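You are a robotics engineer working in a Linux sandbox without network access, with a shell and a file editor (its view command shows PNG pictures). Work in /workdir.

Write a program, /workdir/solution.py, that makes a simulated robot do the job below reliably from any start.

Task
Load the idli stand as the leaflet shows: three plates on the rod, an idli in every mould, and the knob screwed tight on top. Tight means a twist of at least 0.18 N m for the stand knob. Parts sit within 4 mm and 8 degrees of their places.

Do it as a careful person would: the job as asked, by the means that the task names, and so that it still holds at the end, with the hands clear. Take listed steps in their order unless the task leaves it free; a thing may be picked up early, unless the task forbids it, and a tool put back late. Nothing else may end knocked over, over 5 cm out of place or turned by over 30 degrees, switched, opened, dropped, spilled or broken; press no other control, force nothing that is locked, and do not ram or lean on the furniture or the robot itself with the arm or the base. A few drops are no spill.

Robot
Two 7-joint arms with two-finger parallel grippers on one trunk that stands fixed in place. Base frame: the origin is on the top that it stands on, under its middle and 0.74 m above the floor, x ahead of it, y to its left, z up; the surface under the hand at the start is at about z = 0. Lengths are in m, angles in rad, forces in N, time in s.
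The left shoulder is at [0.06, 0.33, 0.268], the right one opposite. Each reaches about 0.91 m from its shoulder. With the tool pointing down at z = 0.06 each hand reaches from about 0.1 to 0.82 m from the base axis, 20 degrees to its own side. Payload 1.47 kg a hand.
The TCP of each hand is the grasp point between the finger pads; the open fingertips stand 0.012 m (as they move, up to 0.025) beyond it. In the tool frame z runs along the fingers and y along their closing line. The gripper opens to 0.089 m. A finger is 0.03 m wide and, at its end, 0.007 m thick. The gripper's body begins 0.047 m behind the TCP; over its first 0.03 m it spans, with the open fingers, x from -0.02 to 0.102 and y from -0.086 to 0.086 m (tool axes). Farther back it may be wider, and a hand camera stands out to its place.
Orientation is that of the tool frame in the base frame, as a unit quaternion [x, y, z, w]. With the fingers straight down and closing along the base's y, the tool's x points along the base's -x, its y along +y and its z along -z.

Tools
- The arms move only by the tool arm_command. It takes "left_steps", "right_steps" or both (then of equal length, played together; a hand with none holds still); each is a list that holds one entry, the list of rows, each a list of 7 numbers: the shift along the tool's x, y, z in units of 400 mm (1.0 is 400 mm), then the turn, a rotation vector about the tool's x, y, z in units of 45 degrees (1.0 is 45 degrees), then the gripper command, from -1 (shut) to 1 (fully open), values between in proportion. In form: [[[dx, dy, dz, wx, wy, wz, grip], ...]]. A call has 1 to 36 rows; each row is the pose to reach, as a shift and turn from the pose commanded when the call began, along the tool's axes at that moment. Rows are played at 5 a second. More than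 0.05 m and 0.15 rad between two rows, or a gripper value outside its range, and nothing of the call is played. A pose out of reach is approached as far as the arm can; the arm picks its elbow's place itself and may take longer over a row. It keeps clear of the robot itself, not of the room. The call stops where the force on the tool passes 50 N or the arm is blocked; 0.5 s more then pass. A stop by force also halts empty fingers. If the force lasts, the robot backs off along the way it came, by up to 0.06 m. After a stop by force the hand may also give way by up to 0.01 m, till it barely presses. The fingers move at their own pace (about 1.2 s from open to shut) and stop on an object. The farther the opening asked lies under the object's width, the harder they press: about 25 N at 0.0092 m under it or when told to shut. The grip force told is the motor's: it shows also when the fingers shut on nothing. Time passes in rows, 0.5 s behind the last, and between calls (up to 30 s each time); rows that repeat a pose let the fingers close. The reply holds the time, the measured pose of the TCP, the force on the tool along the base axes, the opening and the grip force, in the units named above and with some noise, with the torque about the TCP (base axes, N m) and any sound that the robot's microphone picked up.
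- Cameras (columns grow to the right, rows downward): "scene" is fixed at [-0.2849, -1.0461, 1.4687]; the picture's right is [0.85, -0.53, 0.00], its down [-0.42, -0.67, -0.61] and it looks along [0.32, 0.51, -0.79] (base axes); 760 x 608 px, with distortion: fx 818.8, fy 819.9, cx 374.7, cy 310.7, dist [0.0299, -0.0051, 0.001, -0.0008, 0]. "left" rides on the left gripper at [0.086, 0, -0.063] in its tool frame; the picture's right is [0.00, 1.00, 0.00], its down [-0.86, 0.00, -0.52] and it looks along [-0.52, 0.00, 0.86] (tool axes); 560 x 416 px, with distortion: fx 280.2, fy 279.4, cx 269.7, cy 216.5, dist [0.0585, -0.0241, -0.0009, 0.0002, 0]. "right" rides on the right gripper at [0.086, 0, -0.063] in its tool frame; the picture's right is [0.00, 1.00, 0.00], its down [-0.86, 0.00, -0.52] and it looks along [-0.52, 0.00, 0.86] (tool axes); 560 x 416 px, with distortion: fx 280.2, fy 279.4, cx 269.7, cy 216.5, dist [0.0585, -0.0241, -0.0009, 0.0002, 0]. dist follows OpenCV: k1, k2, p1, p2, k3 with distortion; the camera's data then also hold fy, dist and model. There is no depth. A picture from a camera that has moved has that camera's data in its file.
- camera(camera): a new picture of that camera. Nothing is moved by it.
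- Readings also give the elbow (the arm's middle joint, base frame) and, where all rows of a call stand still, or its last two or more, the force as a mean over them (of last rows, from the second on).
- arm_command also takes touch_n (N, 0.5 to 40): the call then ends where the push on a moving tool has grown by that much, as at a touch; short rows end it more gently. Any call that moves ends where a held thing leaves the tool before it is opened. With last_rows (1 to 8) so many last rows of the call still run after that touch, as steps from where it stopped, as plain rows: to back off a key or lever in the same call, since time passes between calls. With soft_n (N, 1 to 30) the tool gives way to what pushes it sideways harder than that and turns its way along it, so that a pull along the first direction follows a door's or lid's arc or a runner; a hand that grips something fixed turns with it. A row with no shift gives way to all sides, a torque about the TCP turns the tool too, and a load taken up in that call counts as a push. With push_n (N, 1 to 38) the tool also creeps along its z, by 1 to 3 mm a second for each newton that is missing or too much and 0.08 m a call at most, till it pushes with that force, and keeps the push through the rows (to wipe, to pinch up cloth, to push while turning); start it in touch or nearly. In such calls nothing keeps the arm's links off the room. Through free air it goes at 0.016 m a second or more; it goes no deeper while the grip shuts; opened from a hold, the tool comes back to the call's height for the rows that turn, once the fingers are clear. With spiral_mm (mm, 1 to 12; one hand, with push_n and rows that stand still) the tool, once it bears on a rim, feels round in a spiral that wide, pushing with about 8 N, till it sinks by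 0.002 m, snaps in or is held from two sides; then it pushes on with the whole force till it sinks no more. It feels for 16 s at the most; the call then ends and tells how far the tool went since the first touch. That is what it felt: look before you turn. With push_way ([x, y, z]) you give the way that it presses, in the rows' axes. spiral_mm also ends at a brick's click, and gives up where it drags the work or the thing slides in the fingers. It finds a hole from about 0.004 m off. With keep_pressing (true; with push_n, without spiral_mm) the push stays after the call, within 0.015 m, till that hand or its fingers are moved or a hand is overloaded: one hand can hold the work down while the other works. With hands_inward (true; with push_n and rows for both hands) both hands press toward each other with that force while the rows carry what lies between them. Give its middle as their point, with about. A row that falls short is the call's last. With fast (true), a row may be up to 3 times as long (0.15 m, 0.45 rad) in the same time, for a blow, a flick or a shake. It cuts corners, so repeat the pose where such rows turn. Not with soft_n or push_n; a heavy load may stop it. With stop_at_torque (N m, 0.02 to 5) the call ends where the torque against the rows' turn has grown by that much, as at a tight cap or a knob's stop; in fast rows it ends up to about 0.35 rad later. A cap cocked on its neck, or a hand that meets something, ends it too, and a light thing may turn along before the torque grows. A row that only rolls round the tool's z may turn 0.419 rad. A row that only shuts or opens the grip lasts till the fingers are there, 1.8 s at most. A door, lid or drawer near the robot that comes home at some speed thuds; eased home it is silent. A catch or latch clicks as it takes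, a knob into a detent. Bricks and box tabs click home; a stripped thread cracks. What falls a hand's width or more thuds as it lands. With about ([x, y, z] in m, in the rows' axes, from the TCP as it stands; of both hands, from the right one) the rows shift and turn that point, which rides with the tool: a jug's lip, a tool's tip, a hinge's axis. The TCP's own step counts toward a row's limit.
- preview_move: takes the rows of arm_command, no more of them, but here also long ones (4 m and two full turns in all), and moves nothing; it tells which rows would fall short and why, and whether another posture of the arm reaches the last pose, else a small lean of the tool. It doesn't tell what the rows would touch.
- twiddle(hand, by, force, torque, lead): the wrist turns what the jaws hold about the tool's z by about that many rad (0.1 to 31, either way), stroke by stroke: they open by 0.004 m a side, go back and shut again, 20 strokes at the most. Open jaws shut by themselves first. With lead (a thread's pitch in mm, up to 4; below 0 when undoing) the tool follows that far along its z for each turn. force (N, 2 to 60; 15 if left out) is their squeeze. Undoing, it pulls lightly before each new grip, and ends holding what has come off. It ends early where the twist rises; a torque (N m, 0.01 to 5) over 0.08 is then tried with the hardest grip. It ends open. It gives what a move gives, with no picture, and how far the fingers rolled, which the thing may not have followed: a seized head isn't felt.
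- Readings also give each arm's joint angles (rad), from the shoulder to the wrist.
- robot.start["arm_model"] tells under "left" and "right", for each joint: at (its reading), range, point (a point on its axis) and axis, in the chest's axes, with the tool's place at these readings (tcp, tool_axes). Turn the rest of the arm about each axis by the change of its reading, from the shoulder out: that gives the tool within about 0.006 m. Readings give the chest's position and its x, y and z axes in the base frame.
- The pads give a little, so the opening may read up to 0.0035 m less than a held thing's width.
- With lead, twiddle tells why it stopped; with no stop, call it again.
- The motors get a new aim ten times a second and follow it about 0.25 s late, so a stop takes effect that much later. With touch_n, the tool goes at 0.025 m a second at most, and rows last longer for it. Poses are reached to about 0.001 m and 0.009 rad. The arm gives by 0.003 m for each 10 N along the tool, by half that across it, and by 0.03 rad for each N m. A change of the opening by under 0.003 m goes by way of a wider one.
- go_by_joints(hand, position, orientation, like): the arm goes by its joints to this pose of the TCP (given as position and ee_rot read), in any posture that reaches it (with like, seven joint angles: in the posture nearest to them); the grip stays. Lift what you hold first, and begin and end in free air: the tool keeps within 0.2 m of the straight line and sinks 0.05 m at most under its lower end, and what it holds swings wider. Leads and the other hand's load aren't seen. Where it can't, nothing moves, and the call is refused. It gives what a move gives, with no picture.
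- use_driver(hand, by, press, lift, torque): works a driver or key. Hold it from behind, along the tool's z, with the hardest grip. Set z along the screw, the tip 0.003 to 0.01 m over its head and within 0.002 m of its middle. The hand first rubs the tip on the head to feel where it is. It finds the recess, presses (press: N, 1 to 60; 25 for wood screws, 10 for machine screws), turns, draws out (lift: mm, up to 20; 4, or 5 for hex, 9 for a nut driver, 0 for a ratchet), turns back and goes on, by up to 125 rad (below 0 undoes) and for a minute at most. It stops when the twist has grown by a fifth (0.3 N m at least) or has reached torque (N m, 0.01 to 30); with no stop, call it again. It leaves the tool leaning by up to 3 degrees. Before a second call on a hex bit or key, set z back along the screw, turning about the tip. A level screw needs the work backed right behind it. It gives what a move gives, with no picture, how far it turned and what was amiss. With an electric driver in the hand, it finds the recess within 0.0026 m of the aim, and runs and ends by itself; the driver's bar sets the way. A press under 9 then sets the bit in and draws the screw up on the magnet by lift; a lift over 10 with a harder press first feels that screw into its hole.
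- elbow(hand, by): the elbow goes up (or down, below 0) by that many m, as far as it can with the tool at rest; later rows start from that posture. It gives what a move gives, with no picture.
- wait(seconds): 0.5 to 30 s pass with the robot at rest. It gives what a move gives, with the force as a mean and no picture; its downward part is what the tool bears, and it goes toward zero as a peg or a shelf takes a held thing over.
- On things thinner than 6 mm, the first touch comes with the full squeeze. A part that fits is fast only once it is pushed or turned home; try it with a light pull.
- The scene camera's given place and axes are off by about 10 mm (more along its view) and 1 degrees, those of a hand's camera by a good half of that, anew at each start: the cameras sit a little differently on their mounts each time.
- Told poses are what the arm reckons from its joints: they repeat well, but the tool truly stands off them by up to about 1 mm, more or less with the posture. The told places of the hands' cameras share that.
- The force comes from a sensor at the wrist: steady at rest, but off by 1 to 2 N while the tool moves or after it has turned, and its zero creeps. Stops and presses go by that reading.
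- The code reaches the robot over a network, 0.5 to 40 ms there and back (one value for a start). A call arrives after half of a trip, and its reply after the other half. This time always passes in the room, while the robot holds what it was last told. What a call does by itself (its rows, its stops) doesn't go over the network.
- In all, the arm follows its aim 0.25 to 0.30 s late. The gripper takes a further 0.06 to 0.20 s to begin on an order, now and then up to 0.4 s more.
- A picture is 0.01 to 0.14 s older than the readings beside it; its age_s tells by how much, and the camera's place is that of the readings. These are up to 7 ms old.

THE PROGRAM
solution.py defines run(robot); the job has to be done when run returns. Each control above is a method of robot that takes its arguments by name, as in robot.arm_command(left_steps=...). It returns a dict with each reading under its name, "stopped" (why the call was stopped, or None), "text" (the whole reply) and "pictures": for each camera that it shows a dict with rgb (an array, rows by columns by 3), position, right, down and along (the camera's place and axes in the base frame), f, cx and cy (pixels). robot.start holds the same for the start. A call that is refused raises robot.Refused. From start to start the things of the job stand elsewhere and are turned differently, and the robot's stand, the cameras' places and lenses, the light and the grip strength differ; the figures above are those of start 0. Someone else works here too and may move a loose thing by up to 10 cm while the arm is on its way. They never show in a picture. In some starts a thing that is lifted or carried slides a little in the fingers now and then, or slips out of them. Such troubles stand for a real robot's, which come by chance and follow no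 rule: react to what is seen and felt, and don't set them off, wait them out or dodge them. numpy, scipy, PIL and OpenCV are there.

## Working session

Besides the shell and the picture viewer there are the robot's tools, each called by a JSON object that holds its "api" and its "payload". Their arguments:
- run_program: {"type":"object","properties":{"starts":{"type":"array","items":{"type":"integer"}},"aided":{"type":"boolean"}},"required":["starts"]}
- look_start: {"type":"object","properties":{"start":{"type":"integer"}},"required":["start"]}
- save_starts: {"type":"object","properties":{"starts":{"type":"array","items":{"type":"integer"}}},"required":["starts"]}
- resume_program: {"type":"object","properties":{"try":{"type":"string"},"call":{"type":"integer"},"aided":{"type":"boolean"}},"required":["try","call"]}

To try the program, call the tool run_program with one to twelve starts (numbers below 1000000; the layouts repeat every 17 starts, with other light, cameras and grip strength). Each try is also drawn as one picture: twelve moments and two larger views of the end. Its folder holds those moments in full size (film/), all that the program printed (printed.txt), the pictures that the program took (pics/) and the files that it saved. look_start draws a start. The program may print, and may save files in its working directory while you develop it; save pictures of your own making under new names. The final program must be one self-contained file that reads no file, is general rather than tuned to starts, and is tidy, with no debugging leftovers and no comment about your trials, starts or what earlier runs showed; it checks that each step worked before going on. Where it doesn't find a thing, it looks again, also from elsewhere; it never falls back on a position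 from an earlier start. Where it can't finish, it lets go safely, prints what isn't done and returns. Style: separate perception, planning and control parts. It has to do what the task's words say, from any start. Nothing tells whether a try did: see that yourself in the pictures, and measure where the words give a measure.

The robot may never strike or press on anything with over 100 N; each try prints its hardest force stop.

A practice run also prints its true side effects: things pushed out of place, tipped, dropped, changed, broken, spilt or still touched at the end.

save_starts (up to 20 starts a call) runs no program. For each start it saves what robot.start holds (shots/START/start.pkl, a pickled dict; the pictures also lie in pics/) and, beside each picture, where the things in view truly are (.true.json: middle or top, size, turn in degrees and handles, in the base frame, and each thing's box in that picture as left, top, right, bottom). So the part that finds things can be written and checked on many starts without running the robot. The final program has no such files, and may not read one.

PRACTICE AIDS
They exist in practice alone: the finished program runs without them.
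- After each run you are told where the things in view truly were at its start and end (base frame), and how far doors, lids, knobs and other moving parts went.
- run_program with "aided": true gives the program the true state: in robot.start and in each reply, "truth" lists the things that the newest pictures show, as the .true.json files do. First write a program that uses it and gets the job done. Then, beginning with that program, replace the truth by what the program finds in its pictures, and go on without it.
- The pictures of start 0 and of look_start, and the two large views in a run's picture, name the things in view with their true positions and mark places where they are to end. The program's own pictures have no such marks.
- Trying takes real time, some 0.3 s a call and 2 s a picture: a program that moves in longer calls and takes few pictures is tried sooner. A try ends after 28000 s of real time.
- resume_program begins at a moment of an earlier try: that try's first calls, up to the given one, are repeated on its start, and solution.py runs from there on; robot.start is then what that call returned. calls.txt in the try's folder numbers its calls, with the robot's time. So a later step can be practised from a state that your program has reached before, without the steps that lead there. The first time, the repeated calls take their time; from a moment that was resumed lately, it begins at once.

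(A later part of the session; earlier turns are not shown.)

{"api": "run_program", "payload": {"starts": [143,144,140,145,146,147,148,149], "aided": true}}

```text
start 143: the program ran to its end; ended at 784 s after 433 calls; force stops 0; side effects: none; picture: runs/026_start143/film.png
truly, at the start (base frame, m): idli stand foot middle [0.255, -0.259, 0.072], turned 15.0 degrees; idli plate middle [0.197, -0.043, 0.019], turned 58.0 degrees; frozen idli middle [0.099, -0.531, 0.013], turned -162.0 degrees; frozen idli middle [0.298, -0.707, 0.013], turned -83.0 degrees; frozen idli middle [0.291, -0.427, 0.017], turned -70.0 degrees; idli plate middle [0.448, -0.018, 0.019], turned -38.0 degrees; frozen idli middle [0.452, -0.21, 0.013], turned -57.0 degrees; frozen idli middle [0.191, -0.401, 0.013], turned 148.0 degrees; frozen idli middle [0.43, -0.413, 0.017], turned 159.0 degrees; idli plate middle [0.541, 0.221, 0.019], turned 76.0 degrees; frozen idli middle [0.514, -0.399, 0.015], turned 88.0 degrees; frozen idli middle [0.446, -0.49, 0.017], turned -90.0 degrees; frozen idli middle [0.485, -0.678, 0.013], turned -57.0 degrees; stand knob middle [0.5, -0.309, 0.015], turned 68.0 degrees; idli stand leaflet middle [0.669, -0.352, 0.133], turned -89.0 degrees
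truly, at the end (base frame, m): idli stand foot middle [0.256, -0.26, 0.072], turned 0.0 degrees; idli plate middle [0.257, -0.26, 0.115], turned -1.0 degrees; frozen idli middle [0.299, -0.236, 0.112], turned -72.0 degrees; frozen idli middle [0.297, -0.284, 0.074], turned -24.0 degrees; frozen idli middle [0.216, -0.234, 0.036], turned 64.0 degrees; idli plate middle [0.256, -0.26, 0.077], turned -60.0 degrees; frozen idli middle [0.255, -0.307, 0.036], turned 165.0 degrees; frozen idli middle [0.216, -0.236, 0.112], turned 177.0 degrees; frozen idli middle [0.258, -0.213, 0.074], turned -36.0 degrees; idli plate middle [0.256, -0.26, 0.039], turned -1.0 degrees; frozen idli middle [0.215, -0.283, 0.074], turned -60.0 degrees; stand knob middle [0.256, -0.26, 0.149], turned 25.0 degrees; star die middle [0.318, 0.74, 0.026], turned -90.0 degrees; three hole die middle [0.308, 0.865, 0.029], turned -90.0 degrees; parts holder middle [0.358, 0.74, 0.02], turned -90.0 degrees; coarse die middle [0.248, 0.865, 0.029], turned -90.0 degrees
46 plate 1: the plate has slipped out of the left hand
431 The knob has taken 0.25 N m.
431 The stand is loaded and its knob is tight.

start 144: the program ran to its end; ended at 831 s after 430 calls; force stops 0; side effects: none; picture: runs/026_start144/film.png
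truly, at the start (base frame, m): idli stand foot middle [0.346, -0.044, 0.072], turned 1.0 degrees; idli plate middle [0.226, 0.202, 0.019], turned -175.0 degrees; frozen idli middle [0.116, -0.091, 0.013], turned -9.0 degrees; frozen idli middle [0.458, -0.211, 0.017], turned 51.0 degrees; frozen idli middle [0.171, -0.464, 0.013], turned -20.0 degrees; idli plate middle [0.477, 0.206, 0.019], turned 78.0 degrees; frozen idli middle [0.371, -0.296, 0.017], turned -174.0 degrees; frozen idli middle [0.144, -0.207, 0.013], turned -78.0 degrees; frozen idli middle [0.258, -0.481, 0.013], turned 80.0 degrees; idli plate middle [0.328, 0.434, 0.019], turned 82.0 degrees; frozen idli middle [0.209, -0.11, 0.013], turned -53.0 degrees; frozen idli middle [0.491, 0.005, 0.013], turned -5.0 degrees; frozen idli middle [0.47, -0.377, 0.017], turned 151.0 degrees; stand knob middle [0.226, -0.014, 0.015], turned -124.0 degrees; steel tray middle [0.368, -0.29, 0.005], turned -90.0 degrees; idli stand leaflet middle [0.655, -0.16, 0.133], turned -94.0 degrees
truly, at the end (base frame, m): idli stand foot middle [0.338, -0.03, 0.072], turned 0.0 degrees; idli plate middle [0.337, -0.03, 0.115], turned 115.0 degrees; frozen idli middle [0.296, -0.053, 0.074], turned 18.0 degrees; frozen idli middle [0.298, -0.003, 0.112], turned 90.0 degrees; frozen idli middle [0.333, -0.077, 0.112], turned 81.0 degrees; idli plate middle [0.338, -0.031, 0.077], turned 57.0 degrees; frozen idli middle [0.379, -0.011, 0.112], turned -98.0 degrees; idli plate middle [0.338, -0.031, 0.039], turned -3.0 degrees; stand knob middle [0.338, -0.03, 0.149], turned -93.0 degrees
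46 plate 1: the fingers did not shut on the plate
427 The knob has taken 0.28 N m.
427 The stand is loaded and its knob is tight.

start 140: the program ran to its end; ended at 722 s after 391 calls; force stops 0; side effects: none; picture: runs/026_start140/film.png
truly, at the start (base frame, m): idli stand foot middle [0.245, 0.203, 0.072], turned 160.0 degrees; idli plate middle [0.245, 0.426, 0.019], turned -84.0 degrees; frozen idli middle [0.418, 0.267, 0.013], turned -67.0 degrees; frozen idli middle [0.132, -0.117, 0.013], turned 102.0 degrees; idli plate middle [0.594, 0.436, 0.019], turned -83.0 degrees; frozen idli middle [0.495, 0.121, 0.013], turned -31.0 degrees; frozen idli middle [0.206, -0.25, 0.013], turned -168.0 degrees; idli plate middle [0.387, 0.652, 0.019], turned 68.0 degrees; frozen idli middle [0.088, 0.083, 0.013], turned -129.0 degrees; frozen idli middle [0.493, -0.248, 0.013], turned 101.0 degrees; frozen idli middle [0.446, -0.168, 0.017], turned -90.0 degrees; stand knob middle [0.382, 0.356, 0.015], turned 0.0 degrees; idli stand leaflet middle [0.662, 0.044, 0.133], turned -88.0 degrees; steel tray middle [0.368, -0.09, 0.005], turned -90.0 degrees
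truly, at the end (base frame, m): idli stand foot middle [0.247, 0.204, 0.072], turned 152.0 degrees; idli plate middle [0.248, 0.204, 0.077], turned -149.0 degrees; frozen idli middle [0.199, 0.203, 0.036], turned 180.0 degrees; frozen idli middle [0.272, 0.164, 0.112], turned 152.0 degrees; idli plate middle [0.248, 0.204, 0.115], turned -89.0 degrees; frozen idli middle [0.199, 0.204, 0.112], turned 168.0 degrees; frozen idli middle [0.223, 0.245, 0.074], turned 118.0 degrees; idli plate middle [0.247, 0.204, 0.039], turned 151.0 degrees; frozen idli middle [0.271, 0.247, 0.036], turned -152.0 degrees; frozen idli middle [0.271, 0.165, 0.036], turned -87.0 degrees; frozen idli middle [0.271, 0.245, 0.112], turned 36.0 degrees; stand knob middle [0.247, 0.204, 0.149], turned -109.0 degrees
389 The knob has taken 0.30 N m.
389 The stand is loaded and its knob is tight.

start 145: the program ran to its end; ended at 824 s after 500 calls; force stops 0; side effects: none; picture: runs/026_start145/film.png
truly, at the start (base frame, m): idli stand foot middle [0.242, 0.007, 0.072], turned -97.0 degrees; idli plate middle [0.284, 0.193, 0.019], turned -93.0 degrees; frozen idli middle [0.354, -0.196, 0.017], turned 119.0 degrees; frozen idli middle [0.452, -0.218, 0.017], turned 105.0 degrees; frozen idli middle [0.211, -0.48, 0.013], turned 154.0 degrees; idli plate middle [0.498, 0.18, 0.019], turned -50.0 degrees; frozen idli middle [0.524, -0.31, 0.013], turned -2.0 degrees; frozen idli middle [0.503, -0.092, 0.013], turned -17.0 degrees; frozen idli middle [0.389, -0.449, 0.013], turned 29.0 degrees; idli plate middle [0.268, 0.472, 0.019], turned -158.0 degrees; frozen idli middle [0.122, -0.182, 0.013], turned 26.0 degrees; frozen idli middle [0.174, -0.28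, 0.013], turned -99.0 degrees; frozen idli middle [0.514, -0.395, 0.015], turned -2.0 degrees; stand knob middle [0.378, -0.087, 0.015], turned 146.0 degrees; steel tray middle [0.368, -0.29, 0.005], turned -90.0 degrees; idli stand leaflet middle [0.667, -0.163, 0.133], turned -90.0 degrees
truly, at the end (base frame, m): idli stand foot middle [0.235, 0.007, 0.072], turned -99.0 degrees; idli plate middle [0.235, 0.007, 0.077], turned 80.0 degrees; frozen idli middle [0.189, 0.015, 0.112], turned 117.0 degrees; idli plate middle [0.235, 0.007, 0.115], turned -99.0 degrees; frozen idli middle [0.251, -0.037, 0.036], turned 148.0 degrees; frozen idli middle [0.189, 0.014, 0.036], turned 116.0 degrees; idli plate middle [0.235, 0.007, 0.039], turned 141.0 degrees; frozen idli middle [0.252, -0.036, 0.112], turned 23.0 degrees; frozen idli middle [0.266, 0.044, 0.112], turned -73.0 degrees; frozen idli middle [0.204, -0.03, 0.074], turned 54.0 degrees; stand knob middle [0.235, 0.007, 0.149], turned 77.0 degrees
382 putting the knob on: the knob does not find the rod
499 The knob has taken 0.25 N m.
499 The stand is loaded and its knob is tight.

start 146: the program ran to its end; ended at 717 s after 390 calls; force stops 0; side effects: none; picture: runs/026_start146/film.png
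truly, at the start (base frame, m): idli stand foot middle [0.338, -0.04, 0.072], turned -88.0 degrees; idli plate middle [0.269, 0.174, 0.019], turned -108.0 degrees; frozen idli middle [0.29, -0.212, 0.017], turned -90.0 degrees; frozen idli middle [0.178, -0.296, 0.013], turned 155.0 degrees; frozen idli middle [0.184, -0.097, 0.013], turned 124.0 degrees; idli plate middle [0.521, 0.174, 0.019], turned -59.0 degrees; frozen idli middle [0.368, -0.212, 0.017], turned -90.0 degrees; frozen idli middle [0.374, -0.351, 0.017], turned -106.0 degrees; frozen idli middle [0.188, -0.437, 0.013], turned 122.0 degrees; idli plate middle [0.331, 0.433, 0.019], turned -55.0 degrees; frozen idli middle [0.514, -0.264, 0.015], turned 126.0 degrees; frozen idli middle [0.475, -0.082, 0.013], turned -59.0 degrees; frozen idli middle [0.382, -0.468, 0.013], turned 149.0 degrees; stand knob middle [0.213, 0.005, 0.015], turned 159.0 degrees; steel tray middle [0.368, -0.29, 0.005], turned -90.0 degrees; idli stand leaflet middle [0.67, -0.187, 0.133], turned -88.0 degrees
truly, at the end (base frame, m): idli stand foot middle [0.339, -0.038, 0.072], turned -101.0 degrees; idli plate middle [0.34, -0.038, 0.077], turned -161.0 degrees; frozen idli middle [0.356, -0.082, 0.112], turned -88.0 degrees; frozen idli middle [0.292, -0.031, 0.112], turned 140.0 degrees; frozen idli middle [0.37, -0.003, 0.036], turned 66.0 degrees; idli plate middle [0.339, -0.038, 0.039], turned -101.0 degrees; frozen idli middle [0.324, 0.006, 0.074], turned 107.0 degrees; frozen idli middle [0.31, -0.073, 0.074], turned -74.0 degrees; frozen idli middle [0.386, -0.048, 0.074], turned -175.0 degrees; idli plate middle [0.339, -0.038, 0.115], turned -100.0 degrees; frozen idli middle [0.369, -0.004, 0.112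], turned 158.0 degrees; frozen idli middle [0.355, -0.083, 0.036], turned 62.0 degrees; frozen idli middle [0.294, -0.03, 0.036], turned 179.0 degrees; stand knob middle [0.339, -0.038, 0.149], turned 79.0 degrees; star die middle [0.318, 0.94, 0.026], turned -90.0 degrees; parts holder middle [0.358, 0.94, 0.02], turned -90.0 degrees
388 The knob has taken 0.25 N m.
388 The stand is loaded and its knob is tight.

start 147: the program ran to its end; ended at 754 s after 385 calls; force stops 0; side effects: none; picture: runs/026_start147/film.png
truly, at the start (base frame, m): idli stand foot middle [0.196, 0.149, 0.072], turned 168.0 degrees; idli plate middle [0.274, 0.345, 0.019], turned -102.0 degrees; frozen idli middle [0.39, 0.193, 0.013], turned 92.0 degrees; frozen idli middle [0.185, -0.234, 0.013], turned -16.0 degrees; frozen idli middle [0.209, -0.028, 0.013], turned 19.0 degrees; idli plate middle [0.533, 0.386, 0.019], turned -40.0 degrees; frozen idli middle [0.363, -0.043, 0.017], turned 102.0 degrees; frozen idli middle [0.361, -0.166, 0.017], turned 180.0 degrees; frozen idli middle [0.411, 0.092, 0.013], turned 179.0 degrees; idli plate middle [0.421, 0.647, 0.019], turned 151.0 degrees; frozen idli middle [0.127, -0.146, 0.013], turned 101.0 degrees; frozen idli middle [0.33, -0.248, 0.013], turned 108.0 degrees; frozen idli middle [0.501, -0.267, 0.013], turned -62.0 degrees; stand knob middle [0.481, 0.167, 0.015], turned -15.0 degrees; steel tray middle [0.368, -0.09, 0.005], turned -90.0 degrees; idli stand leaflet middle [0.662, 0.05, 0.133], turned -90.0 degrees
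truly, at the end (base frame, m): idli stand foot middle [0.198, 0.148, 0.072], turned 163.0 degrees; idli plate middle [0.199, 0.148, 0.077], turned -17.0 degrees; frozen idli middle [0.213, 0.194, 0.112], turned -141.0 degrees; idli plate middle [0.199, 0.148, 0.115], turned -77.0 degrees; idli plate middle [0.199, 0.149, 0.039], turned 42.0 degrees; frozen idli middle [0.153, 0.136, 0.112], turned 51.0 degrees; frozen idli middle [0.231, 0.113, 0.112], turned 117.0 degrees; frozen idli middle [0.231, 0.113, 0.036], turned 22.0 degrees; stand knob middle [0.198, 0.148, 0.149], turned -87.0 degrees
384 The knob has taken 0.26 N m.
384 The stand is loaded and its knob is tight.

start 148: the program ran to its end; ended at 674 s after 348 calls; force stops 0; side effects: none; picture: runs/026_start148/film.png
truly, at the start (base frame, m): idli stand foot middle [0.35, -0.135, 0.072], turned 78.0 degrees; idli plate middle [0.231, 0.078, 0.019], turned -21.0 degrees; frozen idli middle [0.486, -0.204, 0.013], turned -101.0 degrees; frozen idli middle [0.286, -0.307, 0.017], turned 92.0 degrees; frozen idli middle [0.258, -0.588, 0.013], turned -73.0 degrees; idli plate middle [0.555, 0.094, 0.019], turned -90.0 degrees; frozen idli middle [0.368, -0.312, 0.017], turned -90.0 degrees; frozen idli middle [0.136, -0.462, 0.013], turned 78.0 degrees; frozen idli middle [0.409, -0.573, 0.013], turned 103.0 degrees; idli plate middle [0.394, 0.323, 0.019], turned 165.0 degrees; frozen idli middle [0.47, -0.367, 0.017], turned -41.0 degrees; frozen idli middle [0.392, -0.468, 0.017], turned 88.0 degrees; stand knob middle [0.481, -0.024, 0.015], turned 171.0 degrees; idli stand leaflet middle [0.663, -0.266, 0.133], turned -88.0 degrees; steel tray middle [0.368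, -0.39, 0.005], turned -90.0 degrees
truly, at the end (base frame, m): idli stand foot middle [0.306, -0.186, 0.072], turned 77.0 degrees; idli plate middle [0.305, -0.186, 0.039], turned -42.0 degrees; frozen idli middle [0.286, -0.307, 0.017], turned 92.0 degrees; idli plate middle [0.305, -0.186, 0.077], turned -103.0 degrees; frozen idli middle [0.274, -0.22, 0.111], turned 167.0 degrees; idli plate middle [0.305, -0.186, 0.115], turned -163.0 degrees; frozen idli middle [0.168, -0.264, 0.013], turned -141.0 degrees; frozen idli middle [0.32, -0.231, 0.074], turned -11.0 degrees; stand knob middle [0.481, -0.024, 0.015], turned 171.0 degrees; star die middle [0.318, 0.84, 0.026], turned -90.0 degrees; parts holder middle [0.358, 0.84, 0.02], turned -90.0 degrees; three hole die middle [0.308, 0.965, 0.029], turned -90.0 degrees; coarse die middle [0.248, 0.965, 0.029], turned -90.0 degrees; fine die middle [0.368, 0.965, 0.029], turned -90.0 degrees
257 idli 2 of plate 3: no arm finds a grip on the idli
275 idli 2 of plate 3: no arm finds a grip on the idli
291 idli 2 of plate 3: no arm finds a grip on the idli
307 idli 2 of plate 3: no arm finds a grip on the idli
327 idli 2 of plate 3: no arm finds a grip on the idli
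346 idli 2 of plate 3: no arm finds a grip on the idli
346 Not done: idli 2 of plate 3, idli 3 of plate 3, putting the knob on, tightening the knob.

start 149: the program ran to its end; ended at 750 s after 388 calls; force stops 0; side effects: none; picture: runs/026_start149/film.png
truly, at the start (base frame, m): idli stand foot middle [0.304, 0.052, 0.072], turned -90.0 degrees; idli plate middle [0.282, 0.316, 0.019], turned -4.0 degrees; frozen idli middle [0.125, -0.221, 0.013], turned 160.0 degrees; frozen idli middle [0.336, -0.097, 0.017], turned -26.0 degrees; frozen idli middle [0.29, -0.268, 0.017], turned -90.0 degrees; idli plate middle [0.577, 0.27, 0.019], turned 175.0 degrees; frozen idli middle [0.367, -0.253, 0.017], turned -91.0 degrees; frozen idli middle [0.244, -0.397, 0.013], turned -121.0 degrees; frozen idli middle [0.366, -0.373, 0.013], turned 53.0 degrees; idli plate middle [0.362, 0.55, 0.019], turned 77.0 degrees; frozen idli middle [0.462, -0.255, 0.017], turned -179.0 degrees; frozen idli middle [0.442, 0.031, 0.013], turned 56.0 degrees; frozen idli middle [0.141, -0.038, 0.013], turned 131.0 degrees; stand knob middle [0.261, 0.172, 0.015], turned -13.0 degrees; steel tray middle [0.368, -0.19, 0.005], turned -90.0 degrees; idli stand leaflet middle [0.648, -0.12, 0.133], turned -97.0 degrees
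truly, at the end (base frame, m): idli stand foot middle [0.304, 0.053, 0.072], turned -91.0 degrees; frozen idli middle [0.327, 0.012, 0.112], turned -47.0 degrees; idli plate middle [0.305, 0.053, 0.115], turned 28.0 degrees; stand knob middle [0.304, 0.053, 0.149], turned -67.0 degrees
386 The knob has taken 0.25 N m.
386 The stand is loaded and its knob is tight.
```

View /workdir/runs/026_start148/film.png

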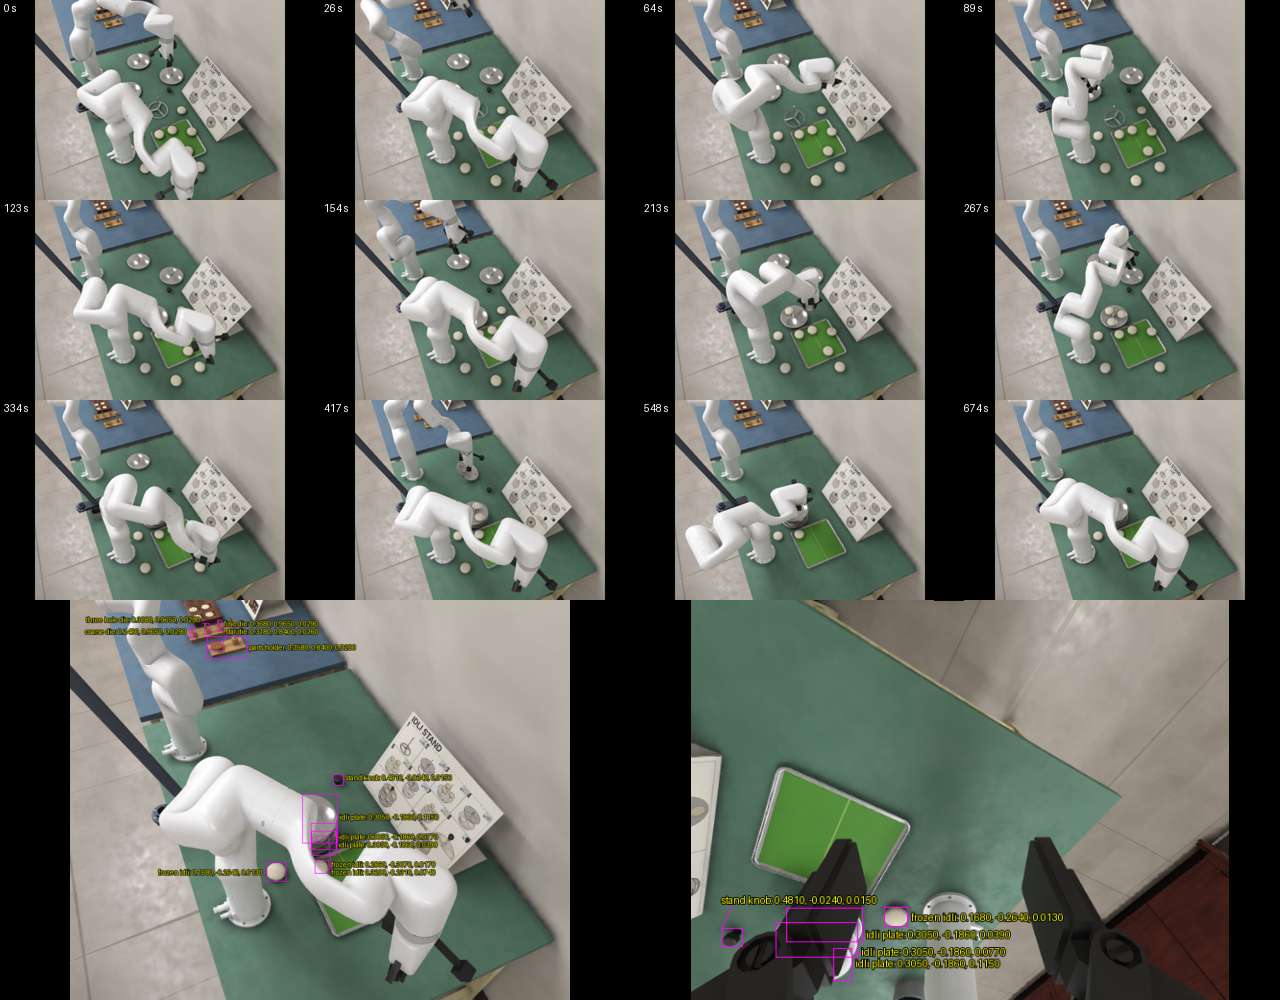

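```bash
cd /workdir; cat src/20_planning.py
```

```text
# =============================================================================================
# Planning
# =============================================================================================

HEADINGS = np.arange(24) * 2 * np.pi / 24
HOVER = 0.075  # how far over a grip the hand stops to look
TIPPING_PITCHES = (-0.52, 0.85)  # how far the hand can pitch with its fingertips at the table
BULGES = ((0, 0), (0.06, 0), (-0.06, 0), (0, 0.08), (0.14, 0), (-0.12, 0))  # outward and ahead
ARMS_APART = 0.068  # the robot brings its arms no nearer to each other


class Kinematics:
    """One arm's joints, for many poses at a time."""

    def __init__(self, model, chest):
        self.at = np.array(model['at'])
        self.low, self.high = np.array(model['range']).T
        self.points = np.array(model['point']) + chest
        self.axes = unit(np.array(model['axis']))
        self.tool = frame(np.array(model['tcp']) + chest,
                          Rotation.from_matrix(np.array(model['tool_axes']).T).as_rotvec())
        self.base = self.points[0] * [1, 1, 0]
        self.sense = np.sign(self.axes[0, 2])

    def forward(self, angles):
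        """The tool's poses, and a point on each joint's axis and that axis."""
        chain = np.tile(np.eye(4), (len(angles), 1, 1))
        points, axes = [], []
        for point, axis, change in zip(self.points, self.axes, (angles - self.at).T):
            points.append(carry(chain, [point])[:, 0])
            axes.append(chain[:, :3, :3] @ axis)
            twist = np.zeros((4, 4))
            twist[:3, :3], twist[:3, 3] = np.cross(np.eye(3), axis), np.cross(point, axis)
            sine, cosine = np.sin(change)[:, None, None], np.cos(change)[:, None, None]
            chain = chain @ (np.eye(4) + sine * twist + (1 - cosine) * (twist @ twist))
        return chain @ self.tool, np.stack(points, axis=1), np.stack(axes, axis=1)

    def polar(self, poses):
        """Distance and direction from the arm's base, and the heading from that direction."""
        x, y, _ = np.moveaxis(place(poses) - self.base, -1, 0)
        direction = np.arctan2(y, x)
        heading = np.arctan2(poses[..., 0, 1], -poses[..., 1, 1])
        return np.hypot(x, y), direction, wrap(heading - direction)

    def solve(self, poses):
        """Elbow-up postures: joint angles, joint places, and strain (inf if out of reach)."""
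        distance, direction, swing = self.polar(poses)
        angles = np.tile([0.0, 0.0, 0.0, 2.0, 0.0, 1.0, 0.0], (len(poses), 1))
        angles[:, 0], angles[:, 6] = self.sense * direction, -self.sense * swing
        eagerness = np.array([1, 1, 0.15, 1, 0.5, 1, 1])[:, None]
        for _ in range(14):
            angles = np.clip(angles, self.low + 0.05, self.high - 0.05)
            tools, points, axes = self.forward(angles)
            turn = np.cross(tools[:, :3, :3], poses[:, :3, :3], axis=1).sum(axis=2) / 2
            miss = np.c_[place(poses) - place(tools), 0.3 * turn]
            effect = np.concatenate([np.cross(axes, place(tools)[:, None] - points), 0.3 * axes], 2)
            stiffness = effect.swapaxes(1, 2) @ (eagerness * effect) + 1e-4 * np.eye(6)
            step = ((eagerness * effect) @ np.linalg.solve(stiffness, miss[..., None]))[..., 0]
            angles = angles + step * np.minimum(1, 0.5 / (np.abs(step).max(1, keepdims=True) + 1e-9))
        room = np.minimum(angles - self.low, self.high - angles)
        strain = (2 * angles[:, 2] ** 2 + 1.5 * angles[:, 4] ** 2
                  + (np.maximum(0.3 - room, 0) ** 2).sum(axis=1) * 60
                  + np.maximum(0.4 - angles[:, 5], 0) ** 2 * 60  # a straight wrist may flip
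                  + np.maximum(distance - 0.55, 0) ** 2 * 60
                  + np.maximum(1.0 - angles[:, 3], 0) ** 2 * 15  # stretched
                  + np.maximum(-direction * np.sign(self.base[1]) - 1.5, 0) ** 2 * 30  # by the mast
                  + np.maximum(np.abs(swing) - 2.0, 0) ** 2 * 2)
        return angles, points, np.where(np.linalg.norm(miss, axis=1) < 5e-4, strain, np.inf)


@dataclass(frozen=True, eq=False)
class Grip:
    """How one kind of part is held."""
    width: float
    approach: float  # the opening on the way to it
    squeeze: float  # the opening asked while holding it
    release: float
    height: float  # of the held place, over the part's origin
    reaches: dict  # the tool's pitch -> how far the held place lies beyond the TCP
    symmetry: int  # how many of the headings put it down alike
    balls: np.ndarray  # its bulk, as rows of middle and radius

    def tools(self, pose):
        """The tool's poses for a part at this pose, by pitch and heading."""
        spot, lean = place(pose) + UP * self.height, pose @ np.linalg.inv(righted(pose))
        return np.array([[lean @ tool_frame(spot, heading, pitch) @ frame(-UP * reach)
                          for heading in HEADINGS] for pitch, reach in self.reaches.items()])


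def ball_ring(radius, z, count, size):
    return np.c_[circle(radius, z, count), np.full(count, size)]


GRIPS = {
    # The tool leans so that the rod can pass between the gripper's body and the camera.
    PLATE: Grip(0.018, 0.04, 0.0, 0.04, 0.030, {LOOK_DOWN: 0.015}, 3,
                np.r_[ball_ring(0.075, 0.009, 24, 0.01), ball_ring(0.05, 0.012, 12, 0.012),
                      ball_ring(0.02, 0.012, 6, 0.012)]),
    IDLI: Grip(0.056, 0.07, 0.048, 0.066, 0.0,
               {0.0: 0.014, -0.2: 0.0152, 0.2: 0.0152, -0.38: 0.0168, 0.38: 0.0168, -0.52: 0.018},
               24, ball_ring(0.016, 0.0, 6, 0.0125)),
    KNOB: Grip(0.032, 0.056, 0.0, 0.044, 0.020, {0.0: 0.016, -0.35: 0.016, 0.35: 0.016}, 24,
               ball_ring(0.0, 0.015, 1, 0.017)),
}


def tipping_tool(spot, heading, pitch):
    """A grip on the knob with the very ends of the fingers, which lets the hand pitch far."""
    return tool_frame(spot, heading, pitch) @ frame(-UP * 0.022)


def tipped(hold):
    """The hold to reckon with so that a fallen knob is put down as upright as the hand allows."""
    pitch = np.clip(np.arctan2(hold[0, 2], -hold[2, 2]), *TIPPING_PITCHES)
    return np.linalg.inv(tipping_tool(UP * GRIPS[KNOB].height, 0.0, pitch))


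def grip_choices(thing):
    """The tool's poses for a thing, and how far each leans or would leave a fallen knob leaning."""
    if not thing.fallen:
        tools = GRIPS[thing.kind].tools(thing.pose)
        return tools, np.abs(tools[..., 2, :2]).sum(axis=-1)
    x, y, z = thing.pose[:3, 2]
    headings = np.arctan2(y, x) + (HEADINGS if z < -0.7 else HEADINGS[::6])
    tools = np.array([tipping_tool(place(thing.middle), heading, pitch)
                      for heading in headings for pitch in np.linspace(*TIPPING_PITCHES, 6)])
    return tools, np.array([tilt(relative(hold, tipped(hold))) for hold in relative(tools, thing.pose)])


def hand_balls(opening):
    """The bulk of the hand, as rows of middle and radius in the tool's axes."""
    tip, half = fingertip(opening), opening / 2
    finger = [(x, half + 0.0035, tip - z, 0.004) for x in (-0.011, 0, 0.011) for z in (0.002, 0.014)]
    finger += [(0, half + 0.007, tip - z, 0.009) for z in (0.014, 0.028)]
    finger += [(0, half + 0.014, tip - 0.048, 0.016), (0, half + 0.03, -0.056, 0.018),
               (0.003, 0.03, -0.07, 0.026), (0, 0.018, -0.105, 0.035)]
    middle = [(0.003, 0, -0.07, 0.026), (0, 0, -0.15, 0.045), (0, 0, -0.21, 0.055),
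              (0, 0, -0.24, 0.055), (-0.042, 0, -0.092, 0.019), (-0.042, 0, -0.108, 0.019),
              (0.05, 0, -0.112, 0.008), (0.068, 0, -0.101, 0.008), (0.094, 0, -0.083, 0.023)]
    return np.array(middle + [(x, side * y, z, r) for x, y, z, r in finger for side in (-1, 1)])


def bar_distance(points, bars):
    """The distance from each point to the nearest of some round bars."""
    starts, ends, radii = map(np.array, zip(*bars))
    spans, offsets = ends - starts, points[..., None, :] - starts
    along = np.clip((offsets * spans).sum(-1) / (spans * spans).sum(-1), 0, 1)
    return (np.linalg.norm(offsets - along[..., None] * spans, axis=-1) - radii).min(axis=-1)


class Obstacles:
    """What one arm has to keep clear of: the things as upright posts, the robot as bars."""

    def __init__(self, world, base, parked_arm, without=None):
        self.world = world
        self.posts = [(0, 0, 0.055, 0.09), (0.04, 0, 0.045, 0.11), (-0.07, 0, 0.045, 0.11),
                      (*base[:2], 0.068, 0.02)]
        self.other_arm = [(a, b, 0.068) for a, b in zip(parked_arm, parked_arm[1:])]
        self.mast = (UP * 0.11, np.array([-0.17, 0, 1.0]), 0.03)
        self.column = (base, base + UP * 0.3, 0.06)
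        for thing in world.things:
            if thing is not without:
                rise = thing.kind.body[1] * np.sin(tilt(thing.pose)) - thing.kind.widest_z
                self._add(thing.kind, shifted(thing.middle, UP * rise), thing.doubt)
        if world.stand:
            self._add_stand(world.stand, face=without is not world.stand)

    def _add(self, kind, pose, doubt, widest=np.inf):
        x, y, z = place(pose)
        steps = {PLATE: [(PLATE_RADIUS, PLATE_RIM_Z), (SLEEVE_RADIUS, PLATE_HEIGHT)],
                 FOOT: [(RING_OUTER, RING_Z), (0.011, HUB_HEIGHT), (ROD_RADIUS, ROD_TOP)],
                 IDLI: [(IDLI_RADIUS, 0.006), (0.02, IDLI_HALF_HEIGHT)],
                 KNOB: [(KNOB_RADIUS, KNOB_HEIGHT)]}[kind]
        self.posts += [(x, y, radius + doubt, z + top) for radius, top in steps if radius <= widest]

    def _add_stand(self, stand, face):
        self._add(FOOT, stand.pose, stand.doubt)
        if stand.turns:
            self._add(PLATE, stand.top, stand.doubt, PLATE_RADIUS if face else SLEEVE_RADIUS)
        for mould in stand.filled:
            self._add(IDLI, stand.seat(mould), stand.doubt)
        if stand.has_knob:
            self._add(KNOB, shifted(stand.pose, UP * (STACK_TOP + 0.006)), stand.doubt)

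    def distance(self, points):
        x, y, z = np.moveaxis(points, -1, 0)
        nearest = self.world.far_edge - 0.01 - x

        def block(out, over):
            return np.where((out > 0) & (over > 0), np.sqrt(out ** 2 + over ** 2),
                            np.maximum(out, over))

        for px, py, radius, top in self.posts:
            out = np.sqrt((x - px) ** 2 + (y - py) ** 2) - radius
            nearest = np.minimum(nearest, block(out, z - top))
        if self.world.tray is not None:
            local = np.abs((points - place(self.world.tray)) @ self.world.tray[:3, :2]).max(axis=-1)
            out = np.maximum(local - TRAY_HALF, TRAY_FLOOR_HALF - local)
            nearest = np.minimum(nearest, block(out, z - TRAY_RIM_Z))
        if self.world.leaflet is not None:
            local = (points - place(self.world.leaflet)) @ self.world.leaflet[:3, :2]
            before = (LEAFLET_LEAN * z - local[..., 0]) / np.hypot(1, LEAFLET_LEAN)
            out = np.maximum(before, np.abs(local[..., 1]) - LEAFLET_HALF - 0.01) - 0.003 - 0.05 * z
            nearest = np.minimum(nearest, block(out, z - LEAFLET_HEIGHT - 0.01))
        return nearest

    def clearance(self, tools, balls, lifts):
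        """The room left round the balls, for each lift (rows) of each of the tool's poses."""
        points = carry(tools, balls[:, :3]) + np.multiply.outer(lifts, UP)[:, None, None]
        return (self.distance(points) - balls[:, 3]).min(axis=-1)

    def arm_room(self, tools, balls, joints):
        """The room that the forearm has, and that the balls have to the robot itself."""
        forearm = np.linspace(joints[:, 3], joints[:, 5], 3, axis=1)
        hand = hand_balls(FULL_OPENING)
        rooms = (self.distance(forearm) - 0.045,
                 bar_distance(forearm, [self.mast]) - 0.045,
                 bar_distance(forearm, self.other_arm) - 0.045 - ARMS_APART,
                 bar_distance(carry(tools, hand[:, :3]), self.other_arm) - hand[:, 3] - ARMS_APART,
                 bar_distance(carry(tools, balls[:, :3]), [self.mast, self.column, *self.other_arm])
                 - balls[:, 3])
        return np.concatenate(rooms, axis=1).min(axis=1)


def likeness(tools, tool):
    """1 for each of the poses that is turned as `tool` is, and less the more it differs."""
    return np.exp(-((tools[..., :3, :3] - tool[:3, :3]) ** 2).sum(axis=(-1, -2)) / 0.36)


def resemblance(tools, others):
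    """The same, summed over those of the other poses that are at about the same place."""
    return sum((np.linalg.norm((place(tools) - place(other))[..., :2], axis=-1) < 0.06)
               * likeness(tools, other) for other in others)


def between(start, end, share):
    """The pose that far along the straight way from one pose to another."""
    change = relative(start, end)
    return start @ frame(place(change) * share, turn_of(change) * share)


def in_steps(poses, step, turn=0.14):
    """Evenly spaced poses along a chain of poses, without its first."""
    changes = [relative(a, b) for a, b in zip(poses, poses[1:])]
    marks = np.cumsum([0] + [max(np.linalg.norm(place(change)) / step,
                                 np.linalg.norm(turn_of(change)) / turn, 1e-6) for change in changes])
    stops = np.interp(np.linspace(0, marks[-1], int(np.ceil(marks[-1])) + 1)[1:], marks,
                      np.arange(len(poses)))
    legs = np.minimum(stops.astype(int), len(changes) - 1)
    return [between(poses[leg], poses[leg + 1], stop - leg) for leg, stop in zip(legs, stops)]


@dataclass
class Grasp:
    arm: object
    thing: Thing
    tool: np.ndarray


class Planner:
    """Chooses arms, grips, viewpoints and ways."""

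    def __init__(self, arms, world):
        self.arms, self.world = arms, world
        self.doubted = []  # grasps that did not work out
        self.unreached = {arm: [] for arm in arms}  # poses that an arm fell short of
        self.other_arm = {}  # the other arm's joints: it is parked while this one moves
        for arm, other in zip(arms, arms[::-1]):
            tool = post(other, *PARKING)
            joints = other.kinematics.solve(tool[None])[1]
            self.other_arm[arm] = [other.kinematics.base, *joints[0, [1, 2, 3, 5, 6]], place(tool)]

    def obstacles(self, arm, without=None):
        return Obstacles(self.world, arm.kinematics.base, self.other_arm[arm], without)

    @staticmethod
    def bulk(arm, opening):
        """The hand with what it holds."""
        if not arm.load:
            return hand_balls(opening)
        balls = GRIPS[arm.load.kind].balls
        return np.r_[hand_balls(opening), np.c_[carry(arm.load.hold, balls[:, :3]), balls[:, 3]]]

    def rate(self, arm, tools, balls, rise, margin=0.0, without=None):
        """The cost of coming straight down by `rise` to each of the poses; inf where it can't."""
        shape, tools = tools.shape[:-2], tools.reshape(-1, 4, 4)
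        obstacles = self.obstacles(arm, without)
        _, joints, cost = arm.kinematics.solve(tools)
        able = np.flatnonzero(np.isfinite(cost))
        if len(able):
            tools, tops = tools[able], shifted(tools[able], UP * rise)
            _, top_joints, top_cost = arm.kinematics.solve(tops)
            lifts = rise * np.linspace(0, 1, int(rise / 0.02) + 2) ** 1.5
            room = np.min([*obstacles.clearance(tools, balls, lifts),
                           obstacles.arm_room(tools, balls, joints[able]),
                           obstacles.arm_room(tops, balls, top_joints)], axis=0) - margin
            cost[able] = np.maximum(cost[able], top_cost)
            cost[able] += np.where(room > 0, (np.maximum(0.012 - room, 0) / 0.004) ** 2, np.inf)
            cost[able] += 10 * resemblance(tools, self.unreached[arm])
        return cost.reshape(shape)

    @staticmethod
    def effort(arm, tools):
        """The cost of getting to each of the poses from where the arm is."""
        swing = arm.kinematics.polar(tools)[2] - arm.kinematics.polar(arm.pose)[2]
        lean = np.abs(tools[..., 2, 0] - arm.pose[2, 0])
        distance = np.linalg.norm((place(tools) - place(arm.pose))[..., :2], axis=-1)
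        return 0.15 * np.abs(swing) + lean + np.minimum(20 * distance, 0.5 + distance)

    def placing_costs(self, arm, grip, pose, seats):
        """The cost of bringing a part to the best of the seats, for each grip on it at `pose`."""
        holds = relative(grip.tools(pose), pose)
        costs = np.min([self.rate_setdowns(arm, grip, seat @ np.linalg.inv(holds), seat)
                        for seat in seats], axis=0)
        return np.tile(costs.reshape(len(costs), grip.symmetry, -1).min(axis=1), grip.symmetry)

    def rate_setdowns(self, arm, grip, tools, seat):
        """As rate, at the stand, where the fingertips may touch the top plate's face."""
        rise = ROD_TOP + 0.04 - place(seat)[2]
        return self.rate(arm, tools, hand_balls(grip.release), rise, without=self.world.stand)

    def choose_grasp(self, things, seats):
        """The thing, arm and grip that serve best for filling one of the seats."""
        best, choice, placing = np.inf, None, {}
        arms = sorted((arm for arm in self.arms if arm.camera.calibrated), key=lambda a: a.parked)
        for arm, thing in product(arms, things):
            grip = GRIPS[thing.kind]
            tools, lean = grip_choices(thing)
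            cost = self.effort(arm, tools) + 10 * lean + 0.7 * arm.parked
            for failed in self.doubted:
                if gap(failed.thing.pose, thing.pose) < 0.02:
                    cost += 2 + 8 * (failed.arm is arm) * likeness(tools, failed.tool)
            key = arm.side, yaw(thing.pose)
            if cost.min() < best and key not in placing and not thing.fallen:
                placing[key] = self.placing_costs(arm, grip, thing.pose, seats)
            cost += placing.get(key, 0)
            if cost.min() < best:
                on_stand = thing not in self.world.things
                cost += (self.rate_setdowns(arm, grip, tools, thing.pose) if on_stand else
                         self.rate(arm, tools, hand_balls(grip.approach), HOVER, without=thing))
            if cost.min() < best:
                best, choice = cost.min(), Grasp(arm, thing, tools.reshape(-1, 4, 4)[cost.argmin()])
        if choice is None:
            raise Setback(f'no arm finds a grip on the {things[0].kind.name}')
        return choice

    def choose_setdown(self, arm, seats):
        """Which of the seats the load should go to, and the load's turn there."""
        grip = GRIPS[arm.load.kind]
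        turns = np.arange(grip.symmetry) * 2 * np.pi / grip.symmetry
        costs = []
        for seat in seats:
            tools = np.array([turned(seat, UP * turn) for turn in turns]) @ np.linalg.inv(arm.load.hold)
            costs.append(self.rate_setdowns(arm, grip, tools, seat) + self.effort(arm, tools))
        if not np.isfinite(np.min(costs)):
            raise Setback(f'the {arm.side} arm finds no way to the stand with its load')
        seat, turn = np.unravel_index(np.argmin(costs), np.shape(costs))
        return seat, turns[turn]

    def viewpoints(self, arm, target, distances):
        """Poses from which the camera sees a point over the fingers, and their costs."""
        sight = unit(np.array([-0.43, 0.0, 0.9]))
        tools = np.array([tool_frame(target, heading, pitch) @ frame(-CAMERA_PLACE - distance * sight)
                          for distance in distances for pitch in (0.45, 0.22, 0.0)
                          for heading in HEADINGS])
        return tools, self.rate(arm, tools, hand_balls(FULL_OPENING), 0.05, margin=0.02)

    def lookout(self, arms, target, distance):
        """An arm and a handy pose for looking steeply down on a point."""
        best, choice = np.inf, None
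        for arm in sorted(arms, key=lambda arm: arm.parked):
            if best > 5:
                tools, costs = self.viewpoints(arm, target, distance + np.array([0, 0.05, 0.1]))
                costs += self.effort(arm, tools) - 3 * tools[:, 2, 0] + 5 * place(tools)[:, 2]
                if costs.min() < best:
                    best, choice = costs.min(), (arm, tools[costs.argmin()])
        if choice is None:
            raise Setback('no camera can be brought over that place')
        return choice

    def free_spot(self, arm):
        """A pose of the tool over a free spot for its load, near where that came from."""
        load = arm.load
        spots = table_grid(place(load.source), 0.2, load.kind.rest_z, 0.04).reshape(-1, 3)
        tools = np.array([load.tool_for(frame(spot + UP * self.world.floor_under(frame(spot)),
                                              UP * turn))
                          for spot in spots for turn in HEADINGS[::3]])
        costs = (self.rate(arm, tools, self.bulk(arm, GRIPS[load.kind].release), HOVER)
                 + self.effort(arm, tools)
                 + 20 * np.linalg.norm(place(tools) - place(load.source), axis=1))
        if not np.isfinite(costs.min()):
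            raise Setback(f'there is no free spot for the {load.kind.name}')
        return shifted(tools[costs.argmin()], UP * HOVER)

    def calibration_poses(self, arm, target, count=5):
        """Viewpoints on one point that differ as much as they can, in the order of visiting."""
        tools, costs = self.viewpoints(arm, target, (0.2, 0.25, 0.3))
        tools = tools[costs < min(costs.min() + 1.5, 5)]
        if len(tools) < 6 * count:
            return []
        traits = np.c_[tools[:, :3, :3].reshape(-1, 9), 3 * tools[:, 2, 0], 8 * place(tools)[:, 2]]
        chosen = [int(place(tools)[:, 2].argmin())]
        while len(chosen) < count:
            apart = np.linalg.norm(traits[:, None] - traits[chosen], axis=-1).min(axis=1)
            chosen.append(int(apart.argmax()))
        return sorted(tools[chosen], key=lambda tool: arm.kinematics.polar(tool)[2])

    def peek(self, arm, over_rod, view):
        """A pose near `over_rod` from which the stand shows beside the held plate.

        `view` is an earlier picture in which that plate has been hidden.
        """
        stand = self.world.stand
        rim = carry(stand.top, circle(PLATE_RADIUS if stand.turns else RING_OUTER, RING_Z, 36))
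        shifts = [distance * radial(heading) + UP * lift for distance in (0.1, 0.14, 0.18, 0.22)
                  for heading in HEADINGS for lift in (0.02, 0.08)]
        tools = np.array([shifted(turned(over_rod, UP * spin), shift)
                          for spin in (0, -0.7, 0.7) for shift in shifts])
        _, in_view = view.share(view.seen, carry(view.tool @ np.linalg.inv(tools), rim))
        halfway = np.array([between(tool, over_rod, 0.5) for tool in tools])
        balls = self.bulk(arm, arm.opening)
        costs = (self.rate(arm, np.array([tools, halfway]), balls, 0.0, margin=0.015).max(axis=0)
                 + 12 * (1 - in_view) + 10 * place(tools)[:, 2]
                 + 0.5 * np.abs(arm.kinematics.polar(tools)[2] - arm.kinematics.polar(over_rod)[2])
                 + 5 * np.linalg.norm(place(tools) - place(over_rod), axis=1))
        if not np.isfinite(costs.min()):
            raise Setback('there is no place from which to see the stand past the plate')
        return tools[costs.argmin()]

    def choose_stroke(self, knob):
        """The arm that can turn the upright knob farthest at a time, its first pose and that angle."""
        grip, pace = GRIPS[KNOB], 0.1
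        body = hand_balls(grip.release)
        best, choice = np.inf, None
        for arm in (arm for arm in self.arms if arm.camera.calibrated):
            headings = arm.kinematics.polar(knob)[1] + np.arange(2.7, -2.75, -pace)
            tools = np.array([turned(grip.tools(knob)[0, 0], UP * heading) for heading in headings])
            costs = self.rate(arm, shifted(tools, -UP * 0.008), body[body[:, 2] < -0.04], 0.04, 0.004)
            for first, count in product(range(len(tools)), range(4, int(1.5 * np.pi / pace) + 1)):
                if first + count < len(tools):
                    cost = costs[first:first + count + 1].max() + 30 / (count * pace) + 3 * arm.parked
                    if cost < best:
                        best, choice = cost, (arm, tools[first], count * pace)
        if choice is None:
            raise Setback('no arm has room to turn the knob')
        return choice

    def way_up(self, arm):
        """Poses that lift a load off the table, after drawing it out from under what overhangs it."""
        shifts = np.r_[np.zeros((1, 3)), *(circle(0.005 * k, 0, 12) for k in range(1, 9))]
        tools = np.array([shifted(arm.pose, shift + UP * 0.006) for shift in shifts])
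        room = self.obstacles(arm).clearance(tools, self.bulk(arm, arm.opening), [0.01, 0.03])
        costs = np.linalg.norm(shifts, axis=1) + 5 * np.maximum(0.005 - room.min(axis=0), 0)
        low = tools[costs.argmin()]
        return shifted(arm.pose, UP * 0.006), low, shifted(low, UP * 0.035)

    def way(self, arm, goal, opening):
        """Poses from the arm's own round its base to the goal, no higher than the things demand."""
        obstacles, balls = self.obstacles(arm), self.bulk(arm, max(opening, arm.opening))
        hindrances = [pose for pose in self.unreached[arm] if mismatch(pose, goal) > 0.02]
        best, choice = np.inf, None
        for *shape, slope in product((1.0, 0.4, 2.5), BULGES, (0.0, 0.5), (0.02, 0.1)):
            tools = lifted(arc(arm.kinematics, arm.pose, goal, *shape), balls, obstacles, slope)
            tools = np.array([arm.pose, *tools, goal])
            _, joints, strain = arm.kinematics.solve(tools)
            strain = np.minimum(strain, 25)
            room = np.minimum(obstacles.arm_room(tools, balls, joints),
                              obstacles.clearance(tools, balls, [0.0])[0] + 0.005)
            cramp = np.maximum(min(0.015, room[0], room[-1]) - room, 0)
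            faults = 100 * cramp.sum() + np.maximum(strain - max(3, *strain[[0, -1]]), 0).sum() / 20
            faults += np.sum(resemblance(tools, hindrances))
            if faults < best and room.min() > min(0.003, room[0], room[-1]) - 0.003:
                best, choice = faults, tools
            if best < 0.2:
                break
        if choice is None:
            raise Setback(f'the {arm.side} arm finds no clear way')
        return choice


def arc(kinematics, start, goal, timing, bulge, dip):
    """Poses on a bow round an arm's base.

    With a `timing` under 1 the hand turns early; by `dip` its wrist bends further on the way.
    """
    first, last = np.array(kinematics.polar(start)), np.array(kinematics.polar(goal))
    leans = [turned(shifted(pose, -place(pose)), -UP * polar[1:].sum())
             for pose, polar in ((start, first), (goal, last))]
    count = int(max(gap(start, goal) / 0.02, abs(last - first)[1:].sum() / 0.15)) + 3
    tools = []
    for progress in np.linspace(0, 1, count if timing == 1 else 2 * count):
        share, turn_share = progress ** max(1 / timing, 1), progress ** max(timing, 1)
        distance, direction, swing = first + (last - first) * [share, share, turn_share]
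        outward, ahead = np.multiply(bulge, np.sin(np.pi * share))
        spot = (distance + outward) * radial(direction) + [ahead, 0, 0]
        height = np.interp(share, [0, 1], [place(start)[2], place(goal)[2]])
        tool = frame(kinematics.base + spot + UP * height, UP * (direction + swing))
        tools.append(turned(tool @ between(*leans, turn_share),
                            dip * np.sin(np.pi * turn_share) * radial(direction + np.pi / 2)))
    return np.array(tools)


def lifted(tools, balls, obstacles, slope):
    """A chain of poses at the heights that clear the things, rising and sinking only once."""
    heights = place(tools)[:, 2] - place(tools)[:, 2].min()
    tools, lifts = shifted(tools, -np.outer(heights, UP)), np.arange(0, 0.36, 0.015)
    room = obstacles.clearance(tools, balls, lifts)
    need = lifts[(room >= np.minimum(0.015, room.max(axis=0) - 0.002)).argmax(axis=0)]
    need[[0, -1]] = heights[[0, -1]]
    need = np.minimum(np.maximum.accumulate(need), np.maximum.accumulate(need[::-1])[::-1])
    apart = np.abs(np.subtract.outer(np.arange(len(tools)), np.arange(len(tools))))
    return shifted(tools, np.outer((need - slope * np.maximum(apart - 1, 0)).max(axis=1), UP))


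def post(arm, outward, distance=0.42, height=0.40, pitch=0.45):
    """A high pose, camera away from the arm's base, `outward` rad round to the arm's own side."""
    direction = outward * np.sign(arm.kinematics.base[1])
    return tool_frame(arm.kinematics.base + distance * radial(direction) + UP * height,
                      direction, pitch)


PARKING = (1.05, 0.45, 0.38, 0.05)
STRAIGHT_WRIST = (0.0, 0.45, 0.45, 1.0)
SURVEY = ((0.0,), (-0.85, 0.40, 0.40, 0.3), (0.8, 0.40, 0.40, 0.3))
SEARCH = ((1.6, 0.36, 0.36, 0.15), (0.4, 0.52, 0.38, 0.5), (0.0, 0.32, 0.3, 0.0),
          (-0.4, 0.52, 0.38, 0.5), (-1.3, 0.36, 0.36, 0.1))
```

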